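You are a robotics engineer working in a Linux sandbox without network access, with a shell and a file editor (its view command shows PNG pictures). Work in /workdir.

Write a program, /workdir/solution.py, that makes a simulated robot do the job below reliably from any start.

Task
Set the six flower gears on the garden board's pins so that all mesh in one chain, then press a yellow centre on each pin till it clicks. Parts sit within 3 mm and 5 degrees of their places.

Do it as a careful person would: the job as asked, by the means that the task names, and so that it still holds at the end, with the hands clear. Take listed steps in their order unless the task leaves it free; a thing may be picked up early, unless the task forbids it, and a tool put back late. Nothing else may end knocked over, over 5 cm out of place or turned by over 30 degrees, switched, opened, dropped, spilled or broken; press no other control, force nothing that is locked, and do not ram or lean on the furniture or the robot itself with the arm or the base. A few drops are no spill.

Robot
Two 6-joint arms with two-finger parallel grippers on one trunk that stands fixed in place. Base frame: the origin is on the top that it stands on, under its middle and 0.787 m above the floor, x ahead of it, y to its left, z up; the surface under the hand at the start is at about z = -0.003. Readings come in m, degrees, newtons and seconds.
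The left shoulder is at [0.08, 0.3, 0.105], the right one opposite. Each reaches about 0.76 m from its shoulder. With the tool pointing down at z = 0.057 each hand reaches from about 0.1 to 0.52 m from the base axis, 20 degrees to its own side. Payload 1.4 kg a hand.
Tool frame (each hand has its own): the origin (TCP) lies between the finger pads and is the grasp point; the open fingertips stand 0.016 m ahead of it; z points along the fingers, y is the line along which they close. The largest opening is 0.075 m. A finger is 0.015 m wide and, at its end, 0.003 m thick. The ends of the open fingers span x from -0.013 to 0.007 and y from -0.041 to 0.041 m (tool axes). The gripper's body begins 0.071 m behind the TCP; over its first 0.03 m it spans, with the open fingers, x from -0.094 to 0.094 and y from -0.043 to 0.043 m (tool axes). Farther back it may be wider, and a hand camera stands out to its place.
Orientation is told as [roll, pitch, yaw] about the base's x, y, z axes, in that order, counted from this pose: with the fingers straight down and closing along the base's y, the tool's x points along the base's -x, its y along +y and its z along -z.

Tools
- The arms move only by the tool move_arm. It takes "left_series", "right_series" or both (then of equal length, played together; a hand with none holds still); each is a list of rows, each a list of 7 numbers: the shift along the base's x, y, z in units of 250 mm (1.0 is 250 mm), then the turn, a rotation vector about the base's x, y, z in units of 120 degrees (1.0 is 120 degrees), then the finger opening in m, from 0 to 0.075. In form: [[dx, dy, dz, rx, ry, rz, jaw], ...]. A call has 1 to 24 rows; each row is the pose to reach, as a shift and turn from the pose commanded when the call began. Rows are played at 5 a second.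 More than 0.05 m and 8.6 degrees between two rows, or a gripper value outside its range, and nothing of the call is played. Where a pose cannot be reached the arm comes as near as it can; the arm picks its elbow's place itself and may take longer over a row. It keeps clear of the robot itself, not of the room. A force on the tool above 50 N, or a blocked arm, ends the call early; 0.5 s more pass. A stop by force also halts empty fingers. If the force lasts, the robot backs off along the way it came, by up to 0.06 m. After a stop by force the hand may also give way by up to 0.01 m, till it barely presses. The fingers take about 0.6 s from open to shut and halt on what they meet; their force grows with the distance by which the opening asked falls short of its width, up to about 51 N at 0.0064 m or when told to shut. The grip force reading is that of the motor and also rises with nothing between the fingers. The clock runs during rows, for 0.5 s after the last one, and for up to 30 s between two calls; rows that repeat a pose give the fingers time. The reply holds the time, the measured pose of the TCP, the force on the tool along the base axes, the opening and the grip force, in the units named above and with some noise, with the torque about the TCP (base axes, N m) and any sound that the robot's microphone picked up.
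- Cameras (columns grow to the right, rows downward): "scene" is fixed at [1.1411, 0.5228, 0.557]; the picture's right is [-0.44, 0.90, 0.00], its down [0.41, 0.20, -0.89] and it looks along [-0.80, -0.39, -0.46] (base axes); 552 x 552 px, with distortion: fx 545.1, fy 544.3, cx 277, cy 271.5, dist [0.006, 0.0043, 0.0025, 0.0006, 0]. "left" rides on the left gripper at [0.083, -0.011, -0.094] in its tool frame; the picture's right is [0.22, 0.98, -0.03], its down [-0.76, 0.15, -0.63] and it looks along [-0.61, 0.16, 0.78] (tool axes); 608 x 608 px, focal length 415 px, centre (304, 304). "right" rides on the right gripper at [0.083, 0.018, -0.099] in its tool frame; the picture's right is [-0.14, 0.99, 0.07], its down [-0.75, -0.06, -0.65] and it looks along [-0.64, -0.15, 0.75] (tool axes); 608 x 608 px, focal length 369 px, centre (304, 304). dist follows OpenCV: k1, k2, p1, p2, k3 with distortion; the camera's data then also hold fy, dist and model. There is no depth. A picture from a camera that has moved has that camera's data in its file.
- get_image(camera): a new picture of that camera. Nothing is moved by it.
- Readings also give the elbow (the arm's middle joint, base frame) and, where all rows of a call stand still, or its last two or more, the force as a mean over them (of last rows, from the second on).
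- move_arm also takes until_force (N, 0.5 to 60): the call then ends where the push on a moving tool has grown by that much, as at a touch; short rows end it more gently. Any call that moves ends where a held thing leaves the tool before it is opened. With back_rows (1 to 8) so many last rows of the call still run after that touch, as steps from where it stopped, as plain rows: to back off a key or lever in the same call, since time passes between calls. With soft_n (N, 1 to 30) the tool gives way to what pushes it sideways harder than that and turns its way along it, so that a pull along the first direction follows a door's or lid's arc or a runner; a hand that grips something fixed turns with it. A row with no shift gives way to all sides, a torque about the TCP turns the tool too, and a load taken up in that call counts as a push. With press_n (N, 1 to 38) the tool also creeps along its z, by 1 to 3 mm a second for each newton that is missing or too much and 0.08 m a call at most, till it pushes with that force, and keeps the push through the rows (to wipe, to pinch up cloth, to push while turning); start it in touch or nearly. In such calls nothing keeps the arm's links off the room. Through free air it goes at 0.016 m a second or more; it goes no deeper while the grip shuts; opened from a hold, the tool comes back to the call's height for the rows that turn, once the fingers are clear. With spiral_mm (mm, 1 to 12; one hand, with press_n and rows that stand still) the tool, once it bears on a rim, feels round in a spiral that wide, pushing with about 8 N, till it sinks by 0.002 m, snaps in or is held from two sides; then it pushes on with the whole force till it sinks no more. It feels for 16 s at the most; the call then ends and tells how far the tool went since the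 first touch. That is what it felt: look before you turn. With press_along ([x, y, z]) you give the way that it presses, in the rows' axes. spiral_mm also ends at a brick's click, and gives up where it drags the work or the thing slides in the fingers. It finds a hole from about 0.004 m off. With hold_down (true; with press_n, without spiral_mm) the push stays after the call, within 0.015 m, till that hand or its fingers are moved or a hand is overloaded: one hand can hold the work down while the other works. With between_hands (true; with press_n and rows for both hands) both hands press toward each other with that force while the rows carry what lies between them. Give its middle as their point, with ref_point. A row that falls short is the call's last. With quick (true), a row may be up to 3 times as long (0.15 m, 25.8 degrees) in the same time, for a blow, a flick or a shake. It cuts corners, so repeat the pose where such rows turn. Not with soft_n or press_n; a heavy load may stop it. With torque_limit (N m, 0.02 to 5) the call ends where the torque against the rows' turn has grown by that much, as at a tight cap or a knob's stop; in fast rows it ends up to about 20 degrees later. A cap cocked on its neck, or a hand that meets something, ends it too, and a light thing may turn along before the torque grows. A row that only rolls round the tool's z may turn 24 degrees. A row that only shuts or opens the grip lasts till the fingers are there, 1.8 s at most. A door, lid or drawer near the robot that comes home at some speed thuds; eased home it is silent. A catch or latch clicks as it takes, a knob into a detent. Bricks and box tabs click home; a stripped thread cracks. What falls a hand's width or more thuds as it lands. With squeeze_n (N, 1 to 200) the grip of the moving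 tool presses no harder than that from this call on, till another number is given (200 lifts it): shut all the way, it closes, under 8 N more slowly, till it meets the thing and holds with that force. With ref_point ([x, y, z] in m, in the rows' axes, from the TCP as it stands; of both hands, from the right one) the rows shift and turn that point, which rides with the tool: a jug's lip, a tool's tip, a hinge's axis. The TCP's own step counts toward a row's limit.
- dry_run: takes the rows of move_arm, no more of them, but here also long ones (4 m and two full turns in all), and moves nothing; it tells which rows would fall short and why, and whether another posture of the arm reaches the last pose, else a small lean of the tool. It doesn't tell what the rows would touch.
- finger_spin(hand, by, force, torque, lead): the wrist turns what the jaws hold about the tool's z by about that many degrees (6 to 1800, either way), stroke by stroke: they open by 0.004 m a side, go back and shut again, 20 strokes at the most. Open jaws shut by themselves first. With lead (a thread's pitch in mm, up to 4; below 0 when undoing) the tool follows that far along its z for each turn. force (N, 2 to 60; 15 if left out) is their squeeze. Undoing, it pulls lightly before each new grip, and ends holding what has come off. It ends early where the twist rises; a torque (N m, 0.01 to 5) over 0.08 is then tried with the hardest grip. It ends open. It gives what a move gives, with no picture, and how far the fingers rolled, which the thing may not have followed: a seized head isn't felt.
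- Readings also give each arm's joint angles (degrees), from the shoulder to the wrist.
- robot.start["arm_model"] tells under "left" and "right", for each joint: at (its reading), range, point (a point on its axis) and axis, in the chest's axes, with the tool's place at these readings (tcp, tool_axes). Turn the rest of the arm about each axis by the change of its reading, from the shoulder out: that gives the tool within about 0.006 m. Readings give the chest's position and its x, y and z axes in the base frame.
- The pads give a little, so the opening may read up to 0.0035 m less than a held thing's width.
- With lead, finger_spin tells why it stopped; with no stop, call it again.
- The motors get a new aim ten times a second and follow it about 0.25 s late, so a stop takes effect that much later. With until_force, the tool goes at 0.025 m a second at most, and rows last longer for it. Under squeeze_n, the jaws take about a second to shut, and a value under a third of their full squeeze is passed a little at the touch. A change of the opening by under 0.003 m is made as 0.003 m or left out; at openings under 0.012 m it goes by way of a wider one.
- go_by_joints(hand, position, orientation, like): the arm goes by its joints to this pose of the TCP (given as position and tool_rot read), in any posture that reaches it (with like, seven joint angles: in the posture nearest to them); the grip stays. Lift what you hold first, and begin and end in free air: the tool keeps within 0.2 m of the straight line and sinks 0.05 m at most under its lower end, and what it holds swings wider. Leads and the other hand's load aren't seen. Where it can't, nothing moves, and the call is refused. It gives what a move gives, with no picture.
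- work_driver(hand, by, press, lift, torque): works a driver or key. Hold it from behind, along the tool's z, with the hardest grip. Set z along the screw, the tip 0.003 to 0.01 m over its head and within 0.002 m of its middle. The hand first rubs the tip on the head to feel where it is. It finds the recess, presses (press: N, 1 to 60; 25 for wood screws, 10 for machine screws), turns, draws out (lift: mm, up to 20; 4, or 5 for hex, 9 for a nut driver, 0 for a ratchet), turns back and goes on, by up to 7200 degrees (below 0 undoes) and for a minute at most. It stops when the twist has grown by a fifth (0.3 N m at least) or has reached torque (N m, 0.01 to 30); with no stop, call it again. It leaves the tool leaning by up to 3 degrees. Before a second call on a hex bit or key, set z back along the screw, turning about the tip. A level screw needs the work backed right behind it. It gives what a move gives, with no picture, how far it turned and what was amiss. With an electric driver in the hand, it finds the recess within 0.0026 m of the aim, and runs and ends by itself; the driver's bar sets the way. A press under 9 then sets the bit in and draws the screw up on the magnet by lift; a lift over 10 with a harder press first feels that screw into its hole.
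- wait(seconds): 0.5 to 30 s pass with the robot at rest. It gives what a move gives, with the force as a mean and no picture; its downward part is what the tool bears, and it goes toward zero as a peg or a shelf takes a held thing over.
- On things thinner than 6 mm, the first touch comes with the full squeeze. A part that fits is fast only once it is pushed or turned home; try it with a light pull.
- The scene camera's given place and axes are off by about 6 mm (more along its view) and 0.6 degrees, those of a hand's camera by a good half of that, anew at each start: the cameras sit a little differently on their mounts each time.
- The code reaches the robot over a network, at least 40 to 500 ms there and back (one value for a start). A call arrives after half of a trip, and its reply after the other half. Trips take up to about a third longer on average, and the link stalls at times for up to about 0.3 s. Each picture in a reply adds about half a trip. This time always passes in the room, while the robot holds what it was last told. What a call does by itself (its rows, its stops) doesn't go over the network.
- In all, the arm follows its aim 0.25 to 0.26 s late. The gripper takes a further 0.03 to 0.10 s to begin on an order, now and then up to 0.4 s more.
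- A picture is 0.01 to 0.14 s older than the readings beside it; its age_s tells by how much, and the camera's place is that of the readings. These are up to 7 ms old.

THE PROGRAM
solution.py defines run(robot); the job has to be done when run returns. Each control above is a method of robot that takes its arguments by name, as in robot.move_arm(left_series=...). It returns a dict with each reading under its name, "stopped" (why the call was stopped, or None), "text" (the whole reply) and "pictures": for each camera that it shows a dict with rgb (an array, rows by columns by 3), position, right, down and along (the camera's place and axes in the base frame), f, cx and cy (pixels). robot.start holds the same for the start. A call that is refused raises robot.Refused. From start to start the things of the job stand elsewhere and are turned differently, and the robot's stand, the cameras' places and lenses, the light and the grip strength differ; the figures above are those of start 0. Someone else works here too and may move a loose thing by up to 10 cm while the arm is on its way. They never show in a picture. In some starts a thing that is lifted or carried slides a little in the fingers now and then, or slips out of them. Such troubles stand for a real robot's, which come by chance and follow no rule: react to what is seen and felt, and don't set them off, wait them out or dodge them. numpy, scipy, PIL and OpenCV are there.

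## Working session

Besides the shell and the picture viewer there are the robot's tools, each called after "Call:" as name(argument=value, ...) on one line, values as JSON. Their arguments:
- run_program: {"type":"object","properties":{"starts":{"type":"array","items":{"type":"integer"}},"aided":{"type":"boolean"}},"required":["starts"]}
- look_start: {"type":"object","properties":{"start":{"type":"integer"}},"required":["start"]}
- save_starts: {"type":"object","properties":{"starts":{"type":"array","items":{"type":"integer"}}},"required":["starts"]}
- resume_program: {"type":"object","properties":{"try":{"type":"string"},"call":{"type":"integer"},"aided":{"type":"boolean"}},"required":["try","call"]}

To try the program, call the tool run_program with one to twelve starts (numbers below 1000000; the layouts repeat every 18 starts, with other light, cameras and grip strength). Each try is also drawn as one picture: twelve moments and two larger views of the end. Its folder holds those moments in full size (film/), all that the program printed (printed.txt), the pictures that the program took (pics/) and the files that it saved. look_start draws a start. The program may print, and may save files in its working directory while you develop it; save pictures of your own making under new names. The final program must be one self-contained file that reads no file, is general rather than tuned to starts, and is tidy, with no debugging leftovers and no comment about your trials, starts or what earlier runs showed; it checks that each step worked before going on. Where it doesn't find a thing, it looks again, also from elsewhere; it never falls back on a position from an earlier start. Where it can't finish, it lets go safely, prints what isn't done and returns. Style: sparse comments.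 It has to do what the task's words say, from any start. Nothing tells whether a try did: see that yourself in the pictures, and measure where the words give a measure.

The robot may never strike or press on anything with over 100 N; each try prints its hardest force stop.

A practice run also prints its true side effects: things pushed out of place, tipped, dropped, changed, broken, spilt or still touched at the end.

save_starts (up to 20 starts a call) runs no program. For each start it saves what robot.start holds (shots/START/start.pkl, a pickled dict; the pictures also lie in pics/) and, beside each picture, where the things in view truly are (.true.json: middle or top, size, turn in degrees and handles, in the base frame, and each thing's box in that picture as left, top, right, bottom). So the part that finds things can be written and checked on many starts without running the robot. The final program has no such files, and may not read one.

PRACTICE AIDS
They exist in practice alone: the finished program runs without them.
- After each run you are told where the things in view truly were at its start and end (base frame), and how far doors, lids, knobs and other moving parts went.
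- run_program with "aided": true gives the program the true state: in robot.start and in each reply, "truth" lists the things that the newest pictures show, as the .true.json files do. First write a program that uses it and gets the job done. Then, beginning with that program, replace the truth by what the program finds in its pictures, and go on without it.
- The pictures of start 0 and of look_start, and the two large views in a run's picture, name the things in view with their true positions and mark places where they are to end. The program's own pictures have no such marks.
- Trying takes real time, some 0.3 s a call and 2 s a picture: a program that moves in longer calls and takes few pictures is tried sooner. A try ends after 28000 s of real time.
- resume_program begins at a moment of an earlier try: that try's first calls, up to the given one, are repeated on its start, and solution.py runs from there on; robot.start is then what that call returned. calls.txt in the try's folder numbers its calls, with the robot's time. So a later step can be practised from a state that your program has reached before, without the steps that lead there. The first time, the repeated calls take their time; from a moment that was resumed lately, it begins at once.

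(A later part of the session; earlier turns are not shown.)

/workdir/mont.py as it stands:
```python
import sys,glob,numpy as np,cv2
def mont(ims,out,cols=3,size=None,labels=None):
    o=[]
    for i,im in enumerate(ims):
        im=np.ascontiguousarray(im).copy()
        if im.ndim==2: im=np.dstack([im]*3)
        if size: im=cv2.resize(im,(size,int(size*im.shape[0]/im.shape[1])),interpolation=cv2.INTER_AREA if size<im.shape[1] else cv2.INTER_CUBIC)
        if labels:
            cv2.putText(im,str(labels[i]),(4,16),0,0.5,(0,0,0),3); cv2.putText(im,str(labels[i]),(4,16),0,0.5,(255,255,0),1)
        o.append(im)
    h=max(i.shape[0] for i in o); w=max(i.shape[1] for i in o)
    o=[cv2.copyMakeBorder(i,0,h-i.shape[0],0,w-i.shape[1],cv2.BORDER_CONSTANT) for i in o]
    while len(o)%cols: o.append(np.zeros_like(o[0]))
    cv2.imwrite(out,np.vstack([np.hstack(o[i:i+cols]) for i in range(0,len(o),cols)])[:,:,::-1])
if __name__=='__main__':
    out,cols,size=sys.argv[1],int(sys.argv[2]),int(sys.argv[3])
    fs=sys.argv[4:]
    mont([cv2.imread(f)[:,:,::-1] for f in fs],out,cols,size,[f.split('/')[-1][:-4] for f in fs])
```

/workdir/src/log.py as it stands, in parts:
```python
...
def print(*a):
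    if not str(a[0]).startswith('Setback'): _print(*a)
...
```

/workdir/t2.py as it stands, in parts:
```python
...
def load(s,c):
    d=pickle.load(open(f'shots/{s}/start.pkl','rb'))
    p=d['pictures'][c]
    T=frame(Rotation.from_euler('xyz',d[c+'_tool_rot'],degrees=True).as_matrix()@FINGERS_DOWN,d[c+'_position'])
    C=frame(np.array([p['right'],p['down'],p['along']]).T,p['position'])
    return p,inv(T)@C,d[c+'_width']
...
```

View /workdir/v/a.png

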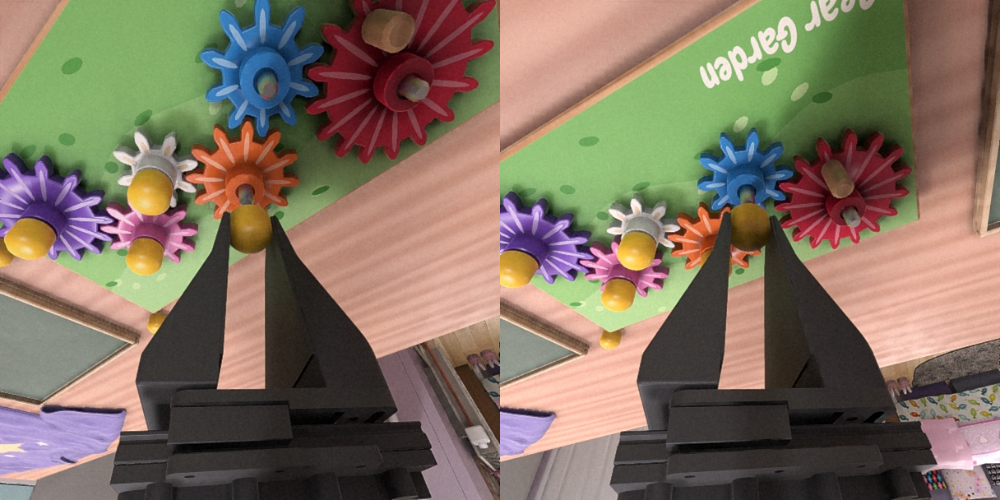

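Call:
run_program(starts=[175,176,177,178,179,180,181,182,183,184,185,186])

```text
start 175: the program ran to its end; ended at 573 s after 330 calls; force stops 0; side effects: none; picture: runs/037_start175/film.png
truly, at the start (base frame, m): garden board middle [0.358, 0.031, 0.024], turned -162.0 degrees; red flower gear middle [0.356, 0.361, 0.017], turned -89.0 degrees; blue flower gear middle [0.425, -0.165, 0.01], turned -50.0 degrees; orange flower gear middle [0.397, -0.302, 0.01], turned -16.0 degrees; white flower gear middle [0.325, 0.279, 0.01], turned -92.0 degrees; pink flower gear middle [0.264, 0.409, 0.01], turned -117.0 degrees; purple flower gear middle [0.279, -0.296, 0.01], turned 95.0 degrees; flower centre middle [0.315, 0.53, 0.004], turned 34.0 degrees; flower centre middle [0.398, 0.282, 0.008], turned -93.0 degrees; flower centre middle [0.249, 0.317, 0.008], turned -27.0 degrees; flower centre middle [0.276, -0.203, 0.008], turned 97.0 degrees; flower centre middle [0.321, -0.17, 0.008], turned -34.0 degrees; flower centre middle [0.273, -0.148, 0.008], turned 105.0 degrees; activity tray middle [0.333, -0.245, 0.001], turned -90.0 degrees; activity tray middle [0.318, 0.36, 0.001], turned -86.0 degrees; purple pyjama top middle [0.463, -0.606, -0.003], its own corners (two of the hem, then the upper outer ends) [[0.204, -0.423, -0.003], [0.203, -0.788, -0.002], [0.59, -0.88, -0.002], [0.591, -0.331, -0.002]], the middle of its top edge [0.687, -0.606, -0.003], 100% lying open
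truly, at the end (base frame, m): garden board middle [0.358, 0.031, 0.024], turned -162.0 degrees; red flower gear middle [0.462, 0.034, 0.037], turned -42.0 degrees; blue flower gear middle [0.4, 0.058, 0.031], turned -7.0 degrees; orange flower gear middle [0.373, 0.01, 0.031], turned 11.0 degrees; white flower gear middle [0.327, 0.032, 0.031], turned 164.0 degrees; pink flower gear middle [0.298, -0.006, 0.031], turned 153.0 degrees; purple flower gear middle [0.247, 0.031, 0.031], turned 151.0 degrees; flower centre middle [0.462, 0.034, 0.051], turned -40.0 degrees; flower centre middle [0.4, 0.058, 0.051], turned -119.0 degrees; flower centre middle [0.327, 0.032, 0.051], turned -83.0 degrees; flower centre middle [0.373, 0.009, 0.051], turned 115.0 degrees; flower centre middle [0.247, 0.031, 0.051], turned -1.0 degrees; flower centre middle [0.298, -0.007, 0.051], turned 63.0 degrees; activity tray middle [0.318, 0.36, 0.001], turned -86.0 degrees; activity tray middle [0.333, -0.245, 0.001], turned -90.0 degrees; purple pyjama top middle [0.463, -0.606, -0.003], its own corners (two of the hem, then the upper outer ends) [[0.204, -0.423, -0.003], [0.203, -0.788, -0.002], [0.59, -0.88, -0.002], [0.591, -0.331, -0.002]], the middle of its top edge [0.687, -0.606, -0.003], 100% lying open

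start 176: the program ran to its end; ended at 577 s after 333 calls; force stops 0; side effects: none; picture: runs/037_start176/film.png
truly, at the start (base frame, m): garden board middle [0.479, 0.185, 0.028], turned 161.0 degrees; red flower gear middle [0.557, 0.56, 0.021], turned 172.0 degrees; blue flower gear middle [0.427, 0.587, 0.014], turned -107.0 degrees; orange flower gear middle [0.356, -0.212, 0.014], turned -42.0 degrees; white flower gear middle [0.526, 0.442, 0.014], turned 8.0 degrees; pink flower gear middle [0.405, -0.107, 0.014], turned -38.0 degrees; purple flower gear middle [0.253, -0.156, 0.014], turned 69.0 degrees; flower centre middle [0.583, 0.647, 0.007], turned -117.0 degrees; flower centre middle [0.504, 0.601, 0.012], turned 39.0 degrees; flower centre middle [0.491, 0.475, 0.012], turned -38.0 degrees; flower centre middle [0.371, 0.031, 0.007], turned 114.0 degrees; flower centre middle [0.305, -0.047, 0.012], turned 67.0 degrees; flower centre middle [0.318, 0.044, 0.007], turned 94.0 degrees; activity tray middle [0.323, -0.133, 0.004], turned -116.0 degrees; purple pyjama top middle [0.369, -0.499, 0.001], its own corners (two of the hem, then the upper outer ends) [[0.164, -0.257, 0.0], [0.072, -0.61, 0.002], [0.422, -0.797, 0.001], [0.562, -0.266, 0.001]], the middle of its top edge [0.586, -0.556, 0.0], 100% lying open; activity tray middle [0.502, 0.513, 0.004], turned -109.0 degrees
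truly, at the end (base frame, m): garden board middle [0.479, 0.185, 0.028], turned 161.0 degrees; red flower gear middle [0.558, 0.127, 0.042], turned 150.0 degrees; blue flower gear middle [0.526, 0.18, 0.035], turned -160.0 degrees; orange flower gear middle [0.478, 0.161, 0.035], turned 9.0 degrees; white flower gear middle [0.457, 0.203, 0.035], turned -17.0 degrees; pink flower gear middle [0.414, 0.191, 0.035], turned -43.0 degrees; purple flower gear middle [0.397, 0.249, 0.035], turned 132.0 degrees; flower centre middle [0.558, 0.127, 0.055], turned -167.0 degrees; flower centre middle [0.457, 0.203, 0.055], turned -10.0 degrees; flower centre middle [0.397, 0.249, 0.055], turned -72.0 degrees; flower centre middle [0.526, 0.181, 0.055], turned 141.0 degrees; flower centre middle [0.413, 0.191, 0.055], turned 108.0 degrees; flower centre middle [0.478, 0.16, 0.055], turned 119.0 degrees; purple pyjama top middle [0.369, -0.499, 0.001], its own corners (two of the hem, then the upper outer ends) [[0.164, -0.257, 0.0], [0.072, -0.61, 0.002], [0.422, -0.797, 0.001], [0.562, -0.266, 0.001]], the middle of its top edge [0.586, -0.556, 0.0], 100% lying open; activity tray middle [0.502, 0.513, 0.004], turned -109.0 degrees; activity tray middle [0.323, -0.133, 0.004], turned -116.0 degrees

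start 177: the program ran to its end; ended at 650 s after 325 calls; force stops 0; side effects: none; picture: runs/037_start177/film.png
truly, at the start (base frame, m): garden board middle [0.482, 0.242, 0.023], turned -8.0 degrees; red flower gear middle [0.537, 0.66, 0.015], turned 26.0 degrees; blue flower gear middle [0.425, -0.009, 0.009], turned 42.0 degrees; orange flower gear middle [0.432, -0.115, 0.009], turned 153.0 degrees; white flower gear middle [0.548, 0.522, 0.009], turned -124.0 degrees; pink flower gear middle [0.427, 0.667, 0.009], turned -179.0 degrees; purple flower gear middle [0.333, -0.096, 0.009], turned -63.0 degrees; flower centre middle [0.46, 0.56, 0.006], turned 59.0 degrees; flower centre middle [0.481, 0.587, 0.006], turned -114.0 degrees; flower centre middle [0.531, 0.421, 0.002], turned 165.0 degrees; flower centre middle [0.281, -0.005, 0.006], turned -139.0 degrees; flower centre middle [0.506, 0.07, 0.002], turned -81.0 degrees; flower centre middle [0.298, 0.043, 0.006], turned -126.0 degrees; purple pyjama top middle [0.443, -0.461, -0.005], its own corners (two of the hem, then the upper outer ends) [[0.215, -0.241, -0.006], [0.158, -0.601, -0.004], [0.525, -0.752, -0.005], [0.611, -0.21, -0.005]], the middle of its top edge [0.664, -0.497, -0.006], 100% lying open; activity tray middle [0.373, -0.067, -0.001], turned -99.0 degrees; activity tray middle [0.488, 0.593, -0.001], turned -97.0 degrees
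truly, at the end (base frame, m): garden board middle [0.482, 0.242, 0.023], turned -8.0 degrees; red flower gear middle [0.395, 0.283, 0.037], turned -16.0 degrees; blue flower gear middle [0.435, 0.237, 0.03], turned 98.0 degrees; orange flower gear middle [0.479, 0.266, 0.03], turned -156.0 degrees; white flower gear middle [0.507, 0.228, 0.03], turned -147.0 degrees; pink flower gear middle [0.547, 0.249, 0.03], turned 120.0 degrees; purple flower gear middle [0.574, 0.196, 0.03], turned -14.0 degrees; flower centre middle [0.507, 0.228, 0.051], turned 21.0 degrees; flower centre middle [0.479, 0.266, 0.051], turned -152.0 degrees; flower centre middle [0.435, 0.237, 0.051], turned 142.0 degrees; flower centre middle [0.547, 0.248, 0.051], turned -86.0 degrees; flower centre middle [0.394, 0.283, 0.051], turned -89.0 degrees; flower centre middle [0.574, 0.196, 0.051], turned -120.0 degrees; purple pyjama top middle [0.443, -0.461, -0.005], its own corners (two of the hem, then the upper outer ends) [[0.215, -0.241, -0.006], [0.158, -0.601, -0.004], [0.525, -0.752, -0.005], [0.611, -0.21, -0.005]], the middle of its top edge [0.664, -0.497, -0.006], 100% lying open; activity tray middle [0.488, 0.593, -0.001], turned -97.0 degrees

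start 178: the program ran to its end; ended at 615 s after 339 calls; force stops 0; side effects: none; picture: runs/037_start178/film.png
truly, at the start (base frame, m): garden board middle [0.397, 0.096, 0.027], turned -7.0 degrees; red flower gear middle [0.32, 0.405, 0.02], turned 111.0 degrees; blue flower gear middle [0.2, 0.393, 0.014], turned 79.0 degrees; orange flower gear middle [0.466, -0.316, 0.014], turned 136.0 degrees; white flower gear middle [0.365, 0.544, 0.008], turned 131.0 degrees; pink flower gear middle [0.429, -0.205, 0.014], turned 175.0 degrees; purple flower gear middle [0.367, -0.339, 0.014], turned 33.0 degrees; flower centre middle [0.335, 0.31, 0.012], turned 154.0 degrees; flower centre middle [0.289, 0.238, 0.006], turned -55.0 degrees; flower centre middle [0.269, 0.334, 0.012], turned 97.0 degrees; flower centre middle [0.308, -0.157, 0.006], turned -116.0 degrees; flower centre middle [0.539, -0.277, 0.006], turned -147.0 degrees; flower centre middle [0.372, -0.192, 0.012], turned 5.0 degrees; activity tray middle [0.396, -0.285, 0.004], turned -79.0 degrees; seeds tin middle [0.512, 0.398, 0.055], turned -50.0 degrees; activity tray middle [0.269, 0.366, 0.004], turned -76.0 degrees
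truly, at the end (base frame, m): garden board middle [0.396, 0.096, 0.027], turned -7.0 degrees; red flower gear middle [0.296, 0.141, 0.04], turned 106.0 degrees; blue flower gear middle [0.344, 0.089, 0.034], turned 14.0 degrees; orange flower gear middle [0.392, 0.123, 0.034], turned -142.0 degrees; white flower gear middle [0.425, 0.081, 0.034], turned 105.0 degrees; pink flower gear middle [0.47, 0.105, 0.034], turned -127.0 degrees; purple flower gear middle [0.501, 0.045, 0.034], turned 78.0 degrees; flower centre middle [0.47, 0.105, 0.054], turned 132.0 degrees; flower centre middle [0.296, 0.141, 0.054], turned -18.0 degrees; flower centre middle [0.392, 0.123, 0.054], turned 60.0 degrees; flower centre middle [0.425, 0.081, 0.054], turned -64.0 degrees; flower centre middle [0.343, 0.09, 0.054], turned -95.0 degrees; flower centre middle [0.501, 0.045, 0.054], turned -63.0 degrees; activity tray middle [0.269, 0.366, 0.004], turned -76.0 degrees; seeds tin middle [0.512, 0.398, 0.055], turned -50.0 degrees; activity tray middle [0.396, -0.285, 0.004], turned -79.0 degrees

start 179: the program ran to its end; ended at 574 s after 330 calls; force stops 0; side effects: none; picture: runs/037_start179/film.png
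truly, at the start (base frame, m): garden board middle [0.377, 0.067, 0.021], turned 16.0 degrees; red flower gear middle [0.315, 0.42, 0.014], turned 145.0 degrees; blue flower gear middle [0.376, -0.146, 0.011], turned 115.0 degrees; orange flower gear middle [0.389, -0.297, 0.007], turned -10.0 degrees; white flower gear middle [0.36, 0.312, 0.007], turned -54.0 degrees; pink flower gear middle [0.209, 0.471, 0.011], turned -146.0 degrees; purple flower gear middle [0.274, -0.304, 0.007], turned 101.0 degrees; flower centre middle [0.244, 0.343, 0.005], turned -15.0 degrees; flower centre middle [0.211, 0.311, 0.005], turned -176.0 degrees; flower centre middle [0.293, 0.326, 0.005], turned -133.0 degrees; flower centre middle [0.26, -0.207, 0.005], turned -70.0 degrees; flower centre middle [0.287, -0.168, 0.005], turned -3.0 degrees; flower centre middle [0.242, -0.172, 0.005], turned -142.0 degrees; activity tray middle [0.321, -0.248, -0.002], turned -84.0 degrees; activity tray middle [0.269, 0.383, -0.002], turned -83.0 degrees; purple pyjama top middle [0.485, -0.589, -0.006], its own corners (two of the hem, then the upper outer ends) [[0.206, -0.436, -0.006], [0.246, -0.799, -0.005], [0.641, -0.848, -0.005], [0.581, -0.303, -0.005]], the middle of its top edge [0.707, -0.565, -0.006], 100% lying open
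truly, at the end (base frame, m): garden board middle [0.377, 0.067, 0.021], turned 16.0 degrees; red flower gear middle [0.272, 0.068, 0.034], turned 88.0 degrees; blue flower gear middle [0.333, 0.042, 0.028], turned 138.0 degrees; orange flower gear middle [0.363, 0.089, 0.028], turned 6.0 degrees; white flower gear middle [0.408, 0.064, 0.028], turned -104.0 degrees; pink flower gear middle [0.438, 0.102, 0.028], turned -164.0 degrees; purple flower gear middle [0.489, 0.062, 0.028], turned 149.0 degrees; flower centre middle [0.439, 0.102, 0.048], turned -77.0 degrees; flower centre middle [0.489, 0.061, 0.048], turned 109.0 degrees; flower centre middle [0.363, 0.089, 0.048], turned -174.0 degrees; flower centre middle [0.272, 0.069, 0.048], turned -24.0 degrees; flower centre middle [0.333, 0.041, 0.048], turned 11.0 degrees; flower centre middle [0.408, 0.064, 0.048], turned -126.0 degrees; activity tray middle [0.269, 0.383, -0.002], turned -83.0 degrees; activity tray middle [0.321, -0.248, -0.002], turned -84.0 degrees; purple pyjama top middle [0.485, -0.589, -0.006], its own corners (two of the hem, then the upper outer ends) [[0.206, -0.436, -0.006], [0.246, -0.799, -0.005], [0.641, -0.848, -0.005], [0.581, -0.303, -0.005]], the middle of its top edge [0.707, -0.565, -0.006], 100% lying open

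start 180: the program ran to its end; ended at 569 s after 332 calls; force stops 0; side effects: none; picture: runs/037_start180/film.png
truly, at the start (base frame, m): garden board middle [0.441, 0.056, 0.025], turned -7.0 degrees; red flower gear middle [0.512, 0.434, 0.018], turned -70.0 degrees; blue flower gear middle [0.408, -0.178, 0.015], turned 124.0 degrees; orange flower gear middle [0.366, -0.317, 0.012], turned -30.0 degrees; white flower gear middle [0.534, 0.325, 0.012], turned 171.0 degrees; pink flower gear middle [0.426, 0.392, 0.012], turned -128.0 degrees; purple flower gear middle [0.26, -0.286, 0.012], turned 81.0 degrees; flower centre middle [0.474, 0.529, 0.005], turned -89.0 degrees; flower centre middle [0.552, 0.186, 0.005], turned 139.0 degrees; flower centre middle [0.489, 0.334, 0.01], turned 9.0 degrees; flower centre middle [0.328, -0.185, 0.01], turned -51.0 degrees; flower centre middle [0.283, -0.151, 0.01], turned 174.0 degrees; flower centre middle [0.255, -0.207, 0.01], turned -47.0 degrees; activity tray middle [0.32, -0.252, 0.002], turned -104.0 degrees; activity tray middle [0.486, 0.375, 0.002], turned -86.0 degrees; sequins tin middle [0.262, 0.574, 0.054], turned -4.0 degrees
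truly, at the end (base frame, m): garden board middle [0.441, 0.056, 0.025], turned -7.0 degrees; red flower gear middle [0.353, 0.095, 0.038], turned -178.0 degrees; blue flower gear middle [0.394, 0.051, 0.032], turned 146.0 degrees; orange flower gear middle [0.436, 0.081, 0.032], turned -11.0 degrees; white flower gear middle [0.465, 0.044, 0.032], turned 177.0 degrees; pink flower gear middle [0.504, 0.064, 0.032], turned -178.0 degrees; purple flower gear middle [0.532, 0.014, 0.032], turned 146.0 degrees; flower centre middle [0.353, 0.095, 0.051], turned -141.0 degrees; flower centre middle [0.436, 0.08, 0.051], turned 118.0 degrees; flower centre middle [0.504, 0.065, 0.051], turned -26.0 degrees; flower centre middle [0.465, 0.044, 0.051], turned -28.0 degrees; flower centre middle [0.532, 0.013, 0.051], turned 137.0 degrees; flower centre middle [0.395, 0.051, 0.051], turned -25.0 degrees; sequins tin middle [0.262, 0.574, 0.054], turned -4.0 degrees; activity tray middle [0.32, -0.252, 0.002], turned -104.0 degrees; activity tray middle [0.486, 0.375, 0.002], turned -86.0 degrees

start 181: the program ran to its end; ended at 586 s after 340 calls; force stops 0; side effects: none; picture: runs/037_start181/film.png
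truly, at the start (base frame, m): garden board middle [0.462, 0.067, 0.024], turned -1.0 degrees; red flower gear middle [0.448, 0.444, 0.017], turned -26.0 degrees; blue flower gear middle [0.531, -0.078, 0.006], turned 12.0 degrees; orange flower gear middle [0.433, -0.286, 0.011], turned -19.0 degrees; white flower gear middle [0.424, 0.306, 0.011], turned -62.0 degrees; pink flower gear middle [0.361, 0.443, 0.011], turned -35.0 degrees; purple flower gear middle [0.32, -0.275, 0.011], turned 92.0 degrees; flower centre middle [0.427, 0.356, 0.009], turned -151.0 degrees; flower centre middle [0.342, 0.556, 0.005], turned 120.0 degrees; flower centre middle [0.324, 0.344, 0.009], turned -165.0 degrees; flower centre middle [0.361, -0.221, 0.009], turned 71.0 degrees; flower centre middle [0.379, -0.168, 0.009], turned -50.0 degrees; flower centre middle [0.334, -0.13, 0.009], turned 173.0 degrees; activity tray middle [0.374, -0.228, 0.002], turned -93.0 degrees; activity tray middle [0.394, 0.387, 0.002], turned -90.0 degrees; toothpaste tube middle [0.198, 0.149, 0.067], turned -132.0 degrees
truly, at the end (base frame, m): garden board middle [0.462, 0.067, 0.024], turned -1.0 degrees; red flower gear middle [0.372, 0.096, 0.036], turned -29.0 degrees; blue flower gear middle [0.417, 0.057, 0.03], turned 29.0 degrees; orange flower gear middle [0.456, 0.091, 0.03], turned 6.0 degrees; white flower gear middle [0.488, 0.057, 0.03], turned -57.0 degrees; pink flower gear middle [0.524, 0.081, 0.03], turned -96.0 degrees; purple flower gear middle [0.556, 0.034, 0.03], turned 117.0 degrees; flower centre middle [0.524, 0.082, 0.049], turned 177.0 degrees; flower centre middle [0.372, 0.097, 0.049], turned 44.0 degrees; flower centre middle [0.456, 0.09, 0.049],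 turned 165.0 degrees; flower centre middle [0.417, 0.057, 0.049], turned 99.0 degrees; flower centre middle [0.556, 0.034, 0.049], turned -19.0 degrees; flower centre middle [0.488, 0.057, 0.049], turned -128.0 degrees; activity tray middle [0.394, 0.387, 0.002], turned -90.0 degrees; activity tray middle [0.374, -0.228, 0.002], turned -93.0 degrees; toothpaste tube middle [0.198, 0.149, 0.067], turned -132.0 degrees

start 182: the program ran to its end; ended at 651 s after 335 calls; force stops 0; side effects: none; picture: runs/037_start182/film.png
truly, at the start (base frame, m): garden board middle [0.25, 0.193, 0.026], turned -92.0 degrees; red flower gear middle [0.342, 0.527, 0.018], turned 104.0 degrees; blue flower gear middle [0.323, -0.05, 0.014], turned 125.0 degrees; orange flower gear middle [0.333, -0.199, 0.011], turned -17.0 degrees; white flower gear middle [0.366, 0.439, 0.011], turned 72.0 degrees; pink flower gear middle [0.239, 0.52, 0.011], turned -91.0 degrees; purple flower gear middle [0.217, -0.192, 0.011], turned 94.0 degrees; flower centre middle [0.249, 0.443, 0.009], turned -177.0 degrees; flower centre middle [0.222, 0.661, 0.004], turned 164.0 degrees; flower centre middle [0.177, 0.429, 0.009], turned 136.0 degrees; flower centre middle [0.429, 0.108, 0.004], turned 111.0 degrees; flower centre middle [0.324, -0.122, 0.009], turned 118.0 degrees; flower centre middle [0.182, -0.115, 0.009], turned 96.0 degrees; activity tray middle [0.284, 0.491, 0.001], turned -92.0 degrees; activity tray middle [0.27, -0.142, 0.001], turned -91.0 degrees; purple pyjama top middle [0.397, -0.513, -0.003], its own corners (two of the hem, then the upper outer ends) [[0.14, -0.328, -0.003], [0.136, -0.692, -0.002], [0.521, -0.789, -0.002], [0.527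, -0.24, -0.002]], the middle of its top edge [0.621, -0.515, -0.003], 100% lying open
truly, at the end (base frame, m): garden board middle [0.25, 0.193, 0.026], turned -92.0 degrees; red flower gear middle [0.285, 0.294, 0.039], turned 2.0 degrees; blue flower gear middle [0.24, 0.243, 0.033], turned 141.0 degrees; orange flower gear middle [0.277, 0.199, 0.033], turned 17.0 degrees; white flower gear middle [0.239, 0.163, 0.033], turned 16.0 degrees; pink flower gear middle [0.265, 0.121, 0.033], turned -142.0 degrees; purple flower gear middle [0.211, 0.086, 0.033], turned 146.0 degrees; flower centre middle [0.266, 0.122, 0.054], turned 106.0 degrees; flower centre middle [0.285, 0.294, 0.054], turned 147.0 degrees; flower centre middle [0.277, 0.199, 0.054], turned 104.0 degrees; flower centre middle [0.239, 0.164, 0.054], turned 92.0 degrees; flower centre middle [0.211, 0.086, 0.054], turned 147.0 degrees; flower centre middle [0.24, 0.243, 0.054], turned -177.0 degrees; activity tray middle [0.284, 0.491, 0.001], turned -92.0 degrees; purple pyjama top middle [0.397, -0.513, -0.003], its own corners (two of the hem, then the upper outer ends) [[0.14, -0.328, -0.003], [0.136, -0.692, -0.002], [0.521, -0.789, -0.002], [0.527, -0.24, -0.002]], the middle of its top edge [0.621, -0.515, -0.003], 100% lying open; activity tray middle [0.27, -0.142, 0.001], turned -91.0 degrees

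start 183: the program ran to its end; ended at 2146 s after 728 calls; force stops 0; side effects: none; picture: runs/037_start183/film.png
truly, at the start (base frame, m): garden board middle [0.39, 0.228, 0.021], turned 8.0 degrees; red flower gear middle [0.381, 0.547, 0.014], turned 162.0 degrees; blue flower gear middle [0.28, 0.513, 0.008], turned 87.0 degrees; orange flower gear middle [0.409, -0.225, 0.008], turned -15.0 degrees; white flower gear middle [0.373, 0.442, 0.008], turned -32.0 degrees; pink flower gear middle [0.405, -0.1, 0.008], turned -73.0 degrees; purple flower gear middle [0.289, -0.222, 0.008], turned 96.0 degrees; flower centre middle [0.454, 0.412, 0.006], turned -58.0 degrees; flower centre middle [0.285, 0.405, 0.006], turned 54.0 degrees; flower centre middle [0.306, 0.447, 0.006], turned -17.0 degrees; flower centre middle [0.327, -0.121, 0.006], turned 106.0 degrees; flower centre middle [0.328, -0.013, 0.002], turned -95.0 degrees; flower centre middle [0.289, -0.162, 0.006], turned 62.0 degrees; activity tray middle [0.333, 0.475, -0.001], turned -81.0 degrees; seeds tin middle [0.074, 0.496, 0.051], turned 172.0 degrees; activity tray middle [0.343, -0.169, -0.001], turned -89.0 degrees
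truly, at the end (base frame, m): garden board middle [0.39, 0.228, 0.021], turned 8.0 degrees; red flower gear middle [0.381, 0.547, 0.014], turned 162.0 degrees; blue flower gear middle [0.28, 0.513, 0.008], turned 87.0 degrees; orange flower gear middle [0.409, -0.225, 0.008], turned -15.0 degrees; white flower gear middle [0.406, 0.338, 0.003], turned 38.0 degrees; pink flower gear middle [0.451, 0.252, 0.027], turned -41.0 degrees; purple flower gear middle [0.491, 0.209, 0.027], turned 141.0 degrees; flower centre middle [0.454, 0.412, 0.006], turned -58.0 degrees; flower centre middle [0.285, 0.405, 0.006], turned 54.0 degrees; flower centre middle [0.306, 0.447, 0.006], turned -17.0 degrees; flower centre middle [0.327, -0.121, 0.006], turned 106.0 degrees; flower centre middle [0.328, -0.013, 0.002], turned -95.0 degrees; flower centre middle [0.289, -0.162, 0.006], turned 62.0 degrees; activity tray middle [0.333, 0.475, -0.001], turned -81.0 degrees; seeds tin middle [0.074, 0.496, 0.051], turned 172.0 degrees; purple pyjama top middle [0.525, -0.499, -0.004], its own corners (two of the hem, then the upper outer ends) [[0.249, -0.341, -0.005], [0.283, -0.705, -0.003], [0.677, -0.76, -0.003], [0.625, -0.214, -0.003]], the middle of its top edge [0.748, -0.478, -0.005], 100% lying open
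Setback: the left hand was stopped: stopped in row 7 (left hand): the held thing left the tool; the commanded pose is now the measured one.
The white gear has slipped out of the fingers.
Setback: the white gear isn't where it was.
Setback: the white gear is nowhere to be seen.
Setback: the white gear is nowhere to be seen.
Setback: the white gear is nowhere to be seen.
Setback: the white gear is nowhere to be seen.
Setback: the white gear is nowhere to be seen.
Setback: the white gear is nowhere to be seen.
Setback: the white gear isn't where it was.
Setback: the white gear is nowhere to be seen.
Setback: the white gear is nowhere to be seen.
Setback: the white gear is nowhere to be seen.
Not done: 4 of the gears are not on their pins.
Not done: 6 of the centres are not on their pins.

start 184: the program ran to its end; ended at 719 s after 387 calls; force stops 0; side effects: none; picture: runs/037_start184/film.png
truly, at the start (base frame, m): garden board middle [0.296, -0.028, 0.021], turned 79.0 degrees; red flower gear middle [0.21, -0.362, 0.014], turned -153.0 degrees; blue flower gear middle [0.3, 0.234, 0.007], turned -119.0 degrees; orange flower gear middle [0.353, 0.348, 0.007], turned 150.0 degrees; white flower gear middle [0.208, -0.228, 0.007], turned 89.0 degrees; pink flower gear middle [0.305, -0.332, 0.007], turned -149.0 degrees; purple flower gear middle [0.462, 0.315, 0.007], turned -99.0 degrees; flower centre middle [0.229, -0.473, 0.0], turned -124.0 degrees; flower centre middle [0.297, -0.271, 0.005], turned -64.0 degrees; flower centre middle [0.351, -0.289, 0.005], turned 101.0 degrees; flower centre middle [0.403, 0.264, 0.005], turned 36.0 degrees; flower centre middle [0.36, 0.191, 0.005], turned 150.0 degrees; flower centre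 middle [0.448, 0.185, 0.005], turned 138.0 degrees; activity tray middle [0.4, 0.28, -0.002], turned 76.0 degrees; activity tray middle [0.255, -0.329, -0.002], turned 77.0 degrees; model tower middle [0.643, 0.426, 0.077], turned -131.0 degrees
truly, at the end (base frame, m): garden board middle [0.296, -0.028, 0.021], turned 79.0 degrees; red flower gear middle [0.245, -0.124, 0.033], turned -155.0 degrees; blue flower gear middle [0.299, -0.081, 0.027], turned -174.0 degrees; orange flower gear middle [0.268, -0.031, 0.027], turned 82.0 degrees; white flower gear middle [0.312, 0.0, 0.027], turned -150.0 degrees; pink flower gear middle [0.291, 0.045, 0.027], turned -86.0 degrees; purple flower gear middle [0.351, 0.072, 0.027], turned -159.0 degrees; flower centre middle [0.298, -0.08, 0.047], turned -25.0 degrees; flower centre middle [0.268, -0.03, 0.047], turned -14.0 degrees; flower centre middle [0.312, 0.0, 0.047], turned 155.0 degrees; flower centre middle [0.291, 0.045, 0.047], turned -2.0 degrees; flower centre middle [0.245, -0.124, 0.047], turned 124.0 degrees; flower centre middle [0.351, 0.073, 0.047], turned 113.0 degrees; activity tray middle [0.255, -0.329, -0.002], turned 77.0 degrees; activity tray middle [0.4, 0.28, -0.002], turned 76.0 degrees; purple pyjama top middle [0.363, 0.657, -0.006], its own corners (two of the hem, then the upper outer ends) [[0.57, 0.417, -0.006], [0.66, 0.77, -0.005], [0.307, 0.954, -0.005], [0.173, 0.422, -0.005]], the middle of its top edge [0.146, 0.712, -0.006], 100% lying open
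Setback: the left hand was stopped: stopped in row 5 (left hand): the held thing left the tool; the commanded pose is now the measured one.
The yellow centre has slipped out of the fingers.

start 185: the program ran to its end; ended at 470 s after 306 calls; force stops 0; side effects: none; picture: runs/037_start185/film.png
truly, at the start (base frame, m): garden board middle [0.245, 0.297, 0.023], turned -70.0 degrees; red flower gear middle [0.203, 0.671, 0.017], turned -113.0 degrees; blue flower gear middle [0.331, 0.031, 0.011], turned 132.0 degrees; orange flower gear middle [0.105, 0.628, 0.011], turned -118.0 degrees; white flower gear middle [0.259, 0.573, 0.011], turned 178.0 degrees; pink flower gear middle [0.38, -0.045, 0.011], turned 39.0 degrees; purple flower gear middle [0.28, -0.093, 0.011], turned 159.0 degrees; flower centre middle [0.172, 0.578, 0.009], turned -144.0 degrees; flower centre middle [0.132, 0.572, 0.009], turned 84.0 degrees; flower centre middle [0.245, 0.513, 0.009], turned -47.0 degrees; flower centre middle [0.285, 0.002, 0.009], turned -17.0 degrees; flower centre middle [0.25, 0.027, 0.009], turned 26.0 degrees; flower centre middle [0.236, -0.002, 0.009], turned 6.0 degrees; purple pyjama top middle [0.519, -0.381, -0.002], its own corners (two of the hem, then the upper outer ends) [[0.227, -0.258, -0.002], [0.305, -0.615, -0.001], [0.702, -0.622, -0.001], [0.585, -0.086, -0.001]], the middle of its top edge [0.738, -0.333, -0.002], 100% lying open; activity tray middle [0.307, -0.026, 0.002], turned -77.0 degrees; activity tray middle [0.181, 0.607, 0.002], turned -84.0 degrees
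truly, at the end (base frame, m): garden board middle [0.245, 0.297, 0.023], turned -70.0 degrees; red flower gear middle [0.24, 0.402, 0.036], turned -153.0 degrees; blue flower gear middle [0.217, 0.339, 0.03], turned 158.0 degrees; orange flower gear middle [0.267, 0.312, 0.03], turned -167.0 degrees; white flower gear middle [0.245, 0.265, 0.03], turned 121.0 degrees; pink flower gear middle [0.285, 0.238, 0.03], turned 113.0 degrees; purple flower gear middle [0.248, 0.184, 0.03], turned -171.0 degrees; flower centre middle [0.248, 0.185, 0.048], turned 116.0 degrees; flower centre middle [0.267, 0.313, 0.048], turned 15.0 degrees; flower centre middle [0.239, 0.402, 0.048], turned -117.0 degrees; flower centre middle [0.245, 0.266, 0.048], turned 33.0 degrees; flower centre middle [0.216, 0.339, 0.048], turned 90.0 degrees; flower centre middle [0.285, 0.238, 0.048], turned 87.0 degrees; purple pyjama top middle [0.519, -0.381, -0.002], its own corners (two of the hem, then the upper outer ends) [[0.227, -0.258, -0.002], [0.305, -0.615, -0.001], [0.702, -0.622, -0.001], [0.585, -0.086, -0.001]], the middle of its top edge [0.738, -0.333, -0.002], 100% lying open; activity tray middle [0.181, 0.606, 0.002], turned -84.0 degrees

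start 186: the program ran to its end; ended at 676 s after 366 calls; force stops 0; side effects: none; picture: runs/037_start186/film.png
truly, at the start (base frame, m): garden board middle [0.46, -0.055, 0.02], turned -177.0 degrees; red flower gear middle [0.414, 0.358, 0.018], turned -151.0 degrees; blue flower gear middle [0.395, -0.314, 0.006], turned -11.0 degrees; orange flower gear middle [0.394, -0.421, 0.006], turned -20.0 degrees; white flower gear middle [0.479, 0.242, 0.012], turned -146.0 degrees; pink flower gear middle [0.277, 0.311, 0.006], turned -111.0 degrees; purple flower gear middle [0.289, -0.41, 0.006], turned 91.0 degrees; flower centre middle [0.331, 0.228, 0.004], turned 130.0 degrees; flower centre middle [0.294, 0.176, 0.004], turned 137.0 degrees; flower centre middle [0.298, 0.215, 0.004], turned -73.0 degrees; flower centre middle [0.327, -0.321, 0.004], turned -32.0 degrees; flower centre middle [0.469, -0.33, -0.001], turned 147.0 degrees; flower centre middle [0.272, -0.321, 0.004], turned -51.0 degrees; activity tray middle [0.357, 0.278, -0.003], turned -69.0 degrees; activity tray middle [0.339, -0.367, -0.003], turned -94.0 degrees; folded pyjama top middle [0.62, 0.132, -0.181]
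truly, at the end (base frame, m): garden board middle [0.46, -0.055, 0.02], turned -177.0 degrees; red flower gear middle [0.564, -0.082, 0.034], turned 120.0 degrees; blue flower gear middle [0.51, -0.04, 0.027], turned 21.0 degrees; orange flower gear middle [0.469, -0.081, 0.027], turned 18.0 degrees; white flower gear middle [0.431, -0.046, 0.027], turned 160.0 degrees; pink flower gear middle [0.39, -0.077, 0.027], turned -133.0 degrees; purple flower gear middle [0.351, -0.025, 0.027], turned 166.0 degrees; flower centre middle [0.43, -0.046, 0.048], turned 103.0 degrees; flower centre middle [0.51, -0.04, 0.048], turned 139.0 degrees; flower centre middle [0.351, -0.025, 0.048], turned -158.0 degrees; flower centre middle [0.469, -0.081, 0.048], turned 1.0 degrees; flower centre middle [0.564, -0.081, 0.048], turned -179.0 degrees; flower centre middle [0.391, -0.077, 0.048], turned -18.0 degrees; activity tray middle [0.339, -0.367, -0.003], turned -93.0 degrees; activity tray middle [0.357, 0.278, -0.003], turned -69.0 degrees; purple pyjama top middle [0.484, -0.718, -0.007], its own corners (two of the hem, then the upper outer ends) [[0.227, -0.532, -0.008], [0.222, -0.896, -0.007], [0.607, -0.994, -0.007], [0.615, -0.445, -0.007]], the middle of its top edge [0.708, -0.721, -0.008], 100% lying open
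Setback: the red gear isn't where it was.
```

```bash
cd /workdir && cat > t79.py <<'E'
import json,glob,sys,cv2,numpy as np
from mont import mont
r=sys.argv[1]; P=np.array([float(a) for a in sys.argv[2:5]]); first=int(sys.argv[5]); F=sorted(glob.glob(f'runs/{r}/pics/*.json'))
ims=[];labs=[]
for i,f in enumerate(F):
    if i<first: continue
    c=json.load(open(f)); d=P-np.array(c['position']); z=d@c['along']
    if z<0.03: continue
    u=c['cx']+c['f']*(d@c['right'])/z; v=c['cy']+c['f']*(d@c['down'])/z
    im=cv2.imread(f[:-5]+'.png'); H,W=im.shape[:2]
    if 10<u<W-10 and 10<v<H-10:
        h=int(c['f']*0.06/z); M=np.float32([[120/h,0,120-u*120/h],[0,120/h,120-v*120/h]])
        ims.append(cv2.warpAffine(im,M,(240,240))[...,::-1].copy()); labs.append(f"{i} {f.split('/')[-1][:-5]} {z:.2f}")
print(len(ims),labs[:24])
mont(ims[:12],'v/a.png',4,None,labs[:12])
E
python t79.py 037_start183 0.406 0.338 0.003 46
```

```text
142 ['48 136_left 0.10', '50 143_left 0.11', '51 145_left 0.15', '54 157_left 0.25', '55 161_left 0.28', '56 164_left 0.33', '57 167_left 0.47', '59 175_right 0.38', '60 178_right 0.32', '68 198_right 0.58', '69 200_right 0.59', '73 211_left 0.40', '74 213_left 0.40', '75 215_left 0.41', '76 217_left 0.42', '77 219_left 0.43', '78 221_left 0.44', '79 223_left 0.45', '82 231_left 0.36', '83 233_left 0.40', '84 235_left 0.42', '85 238_left 0.46', '87 246_right 0.38', '88 249_right 0.32']
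```

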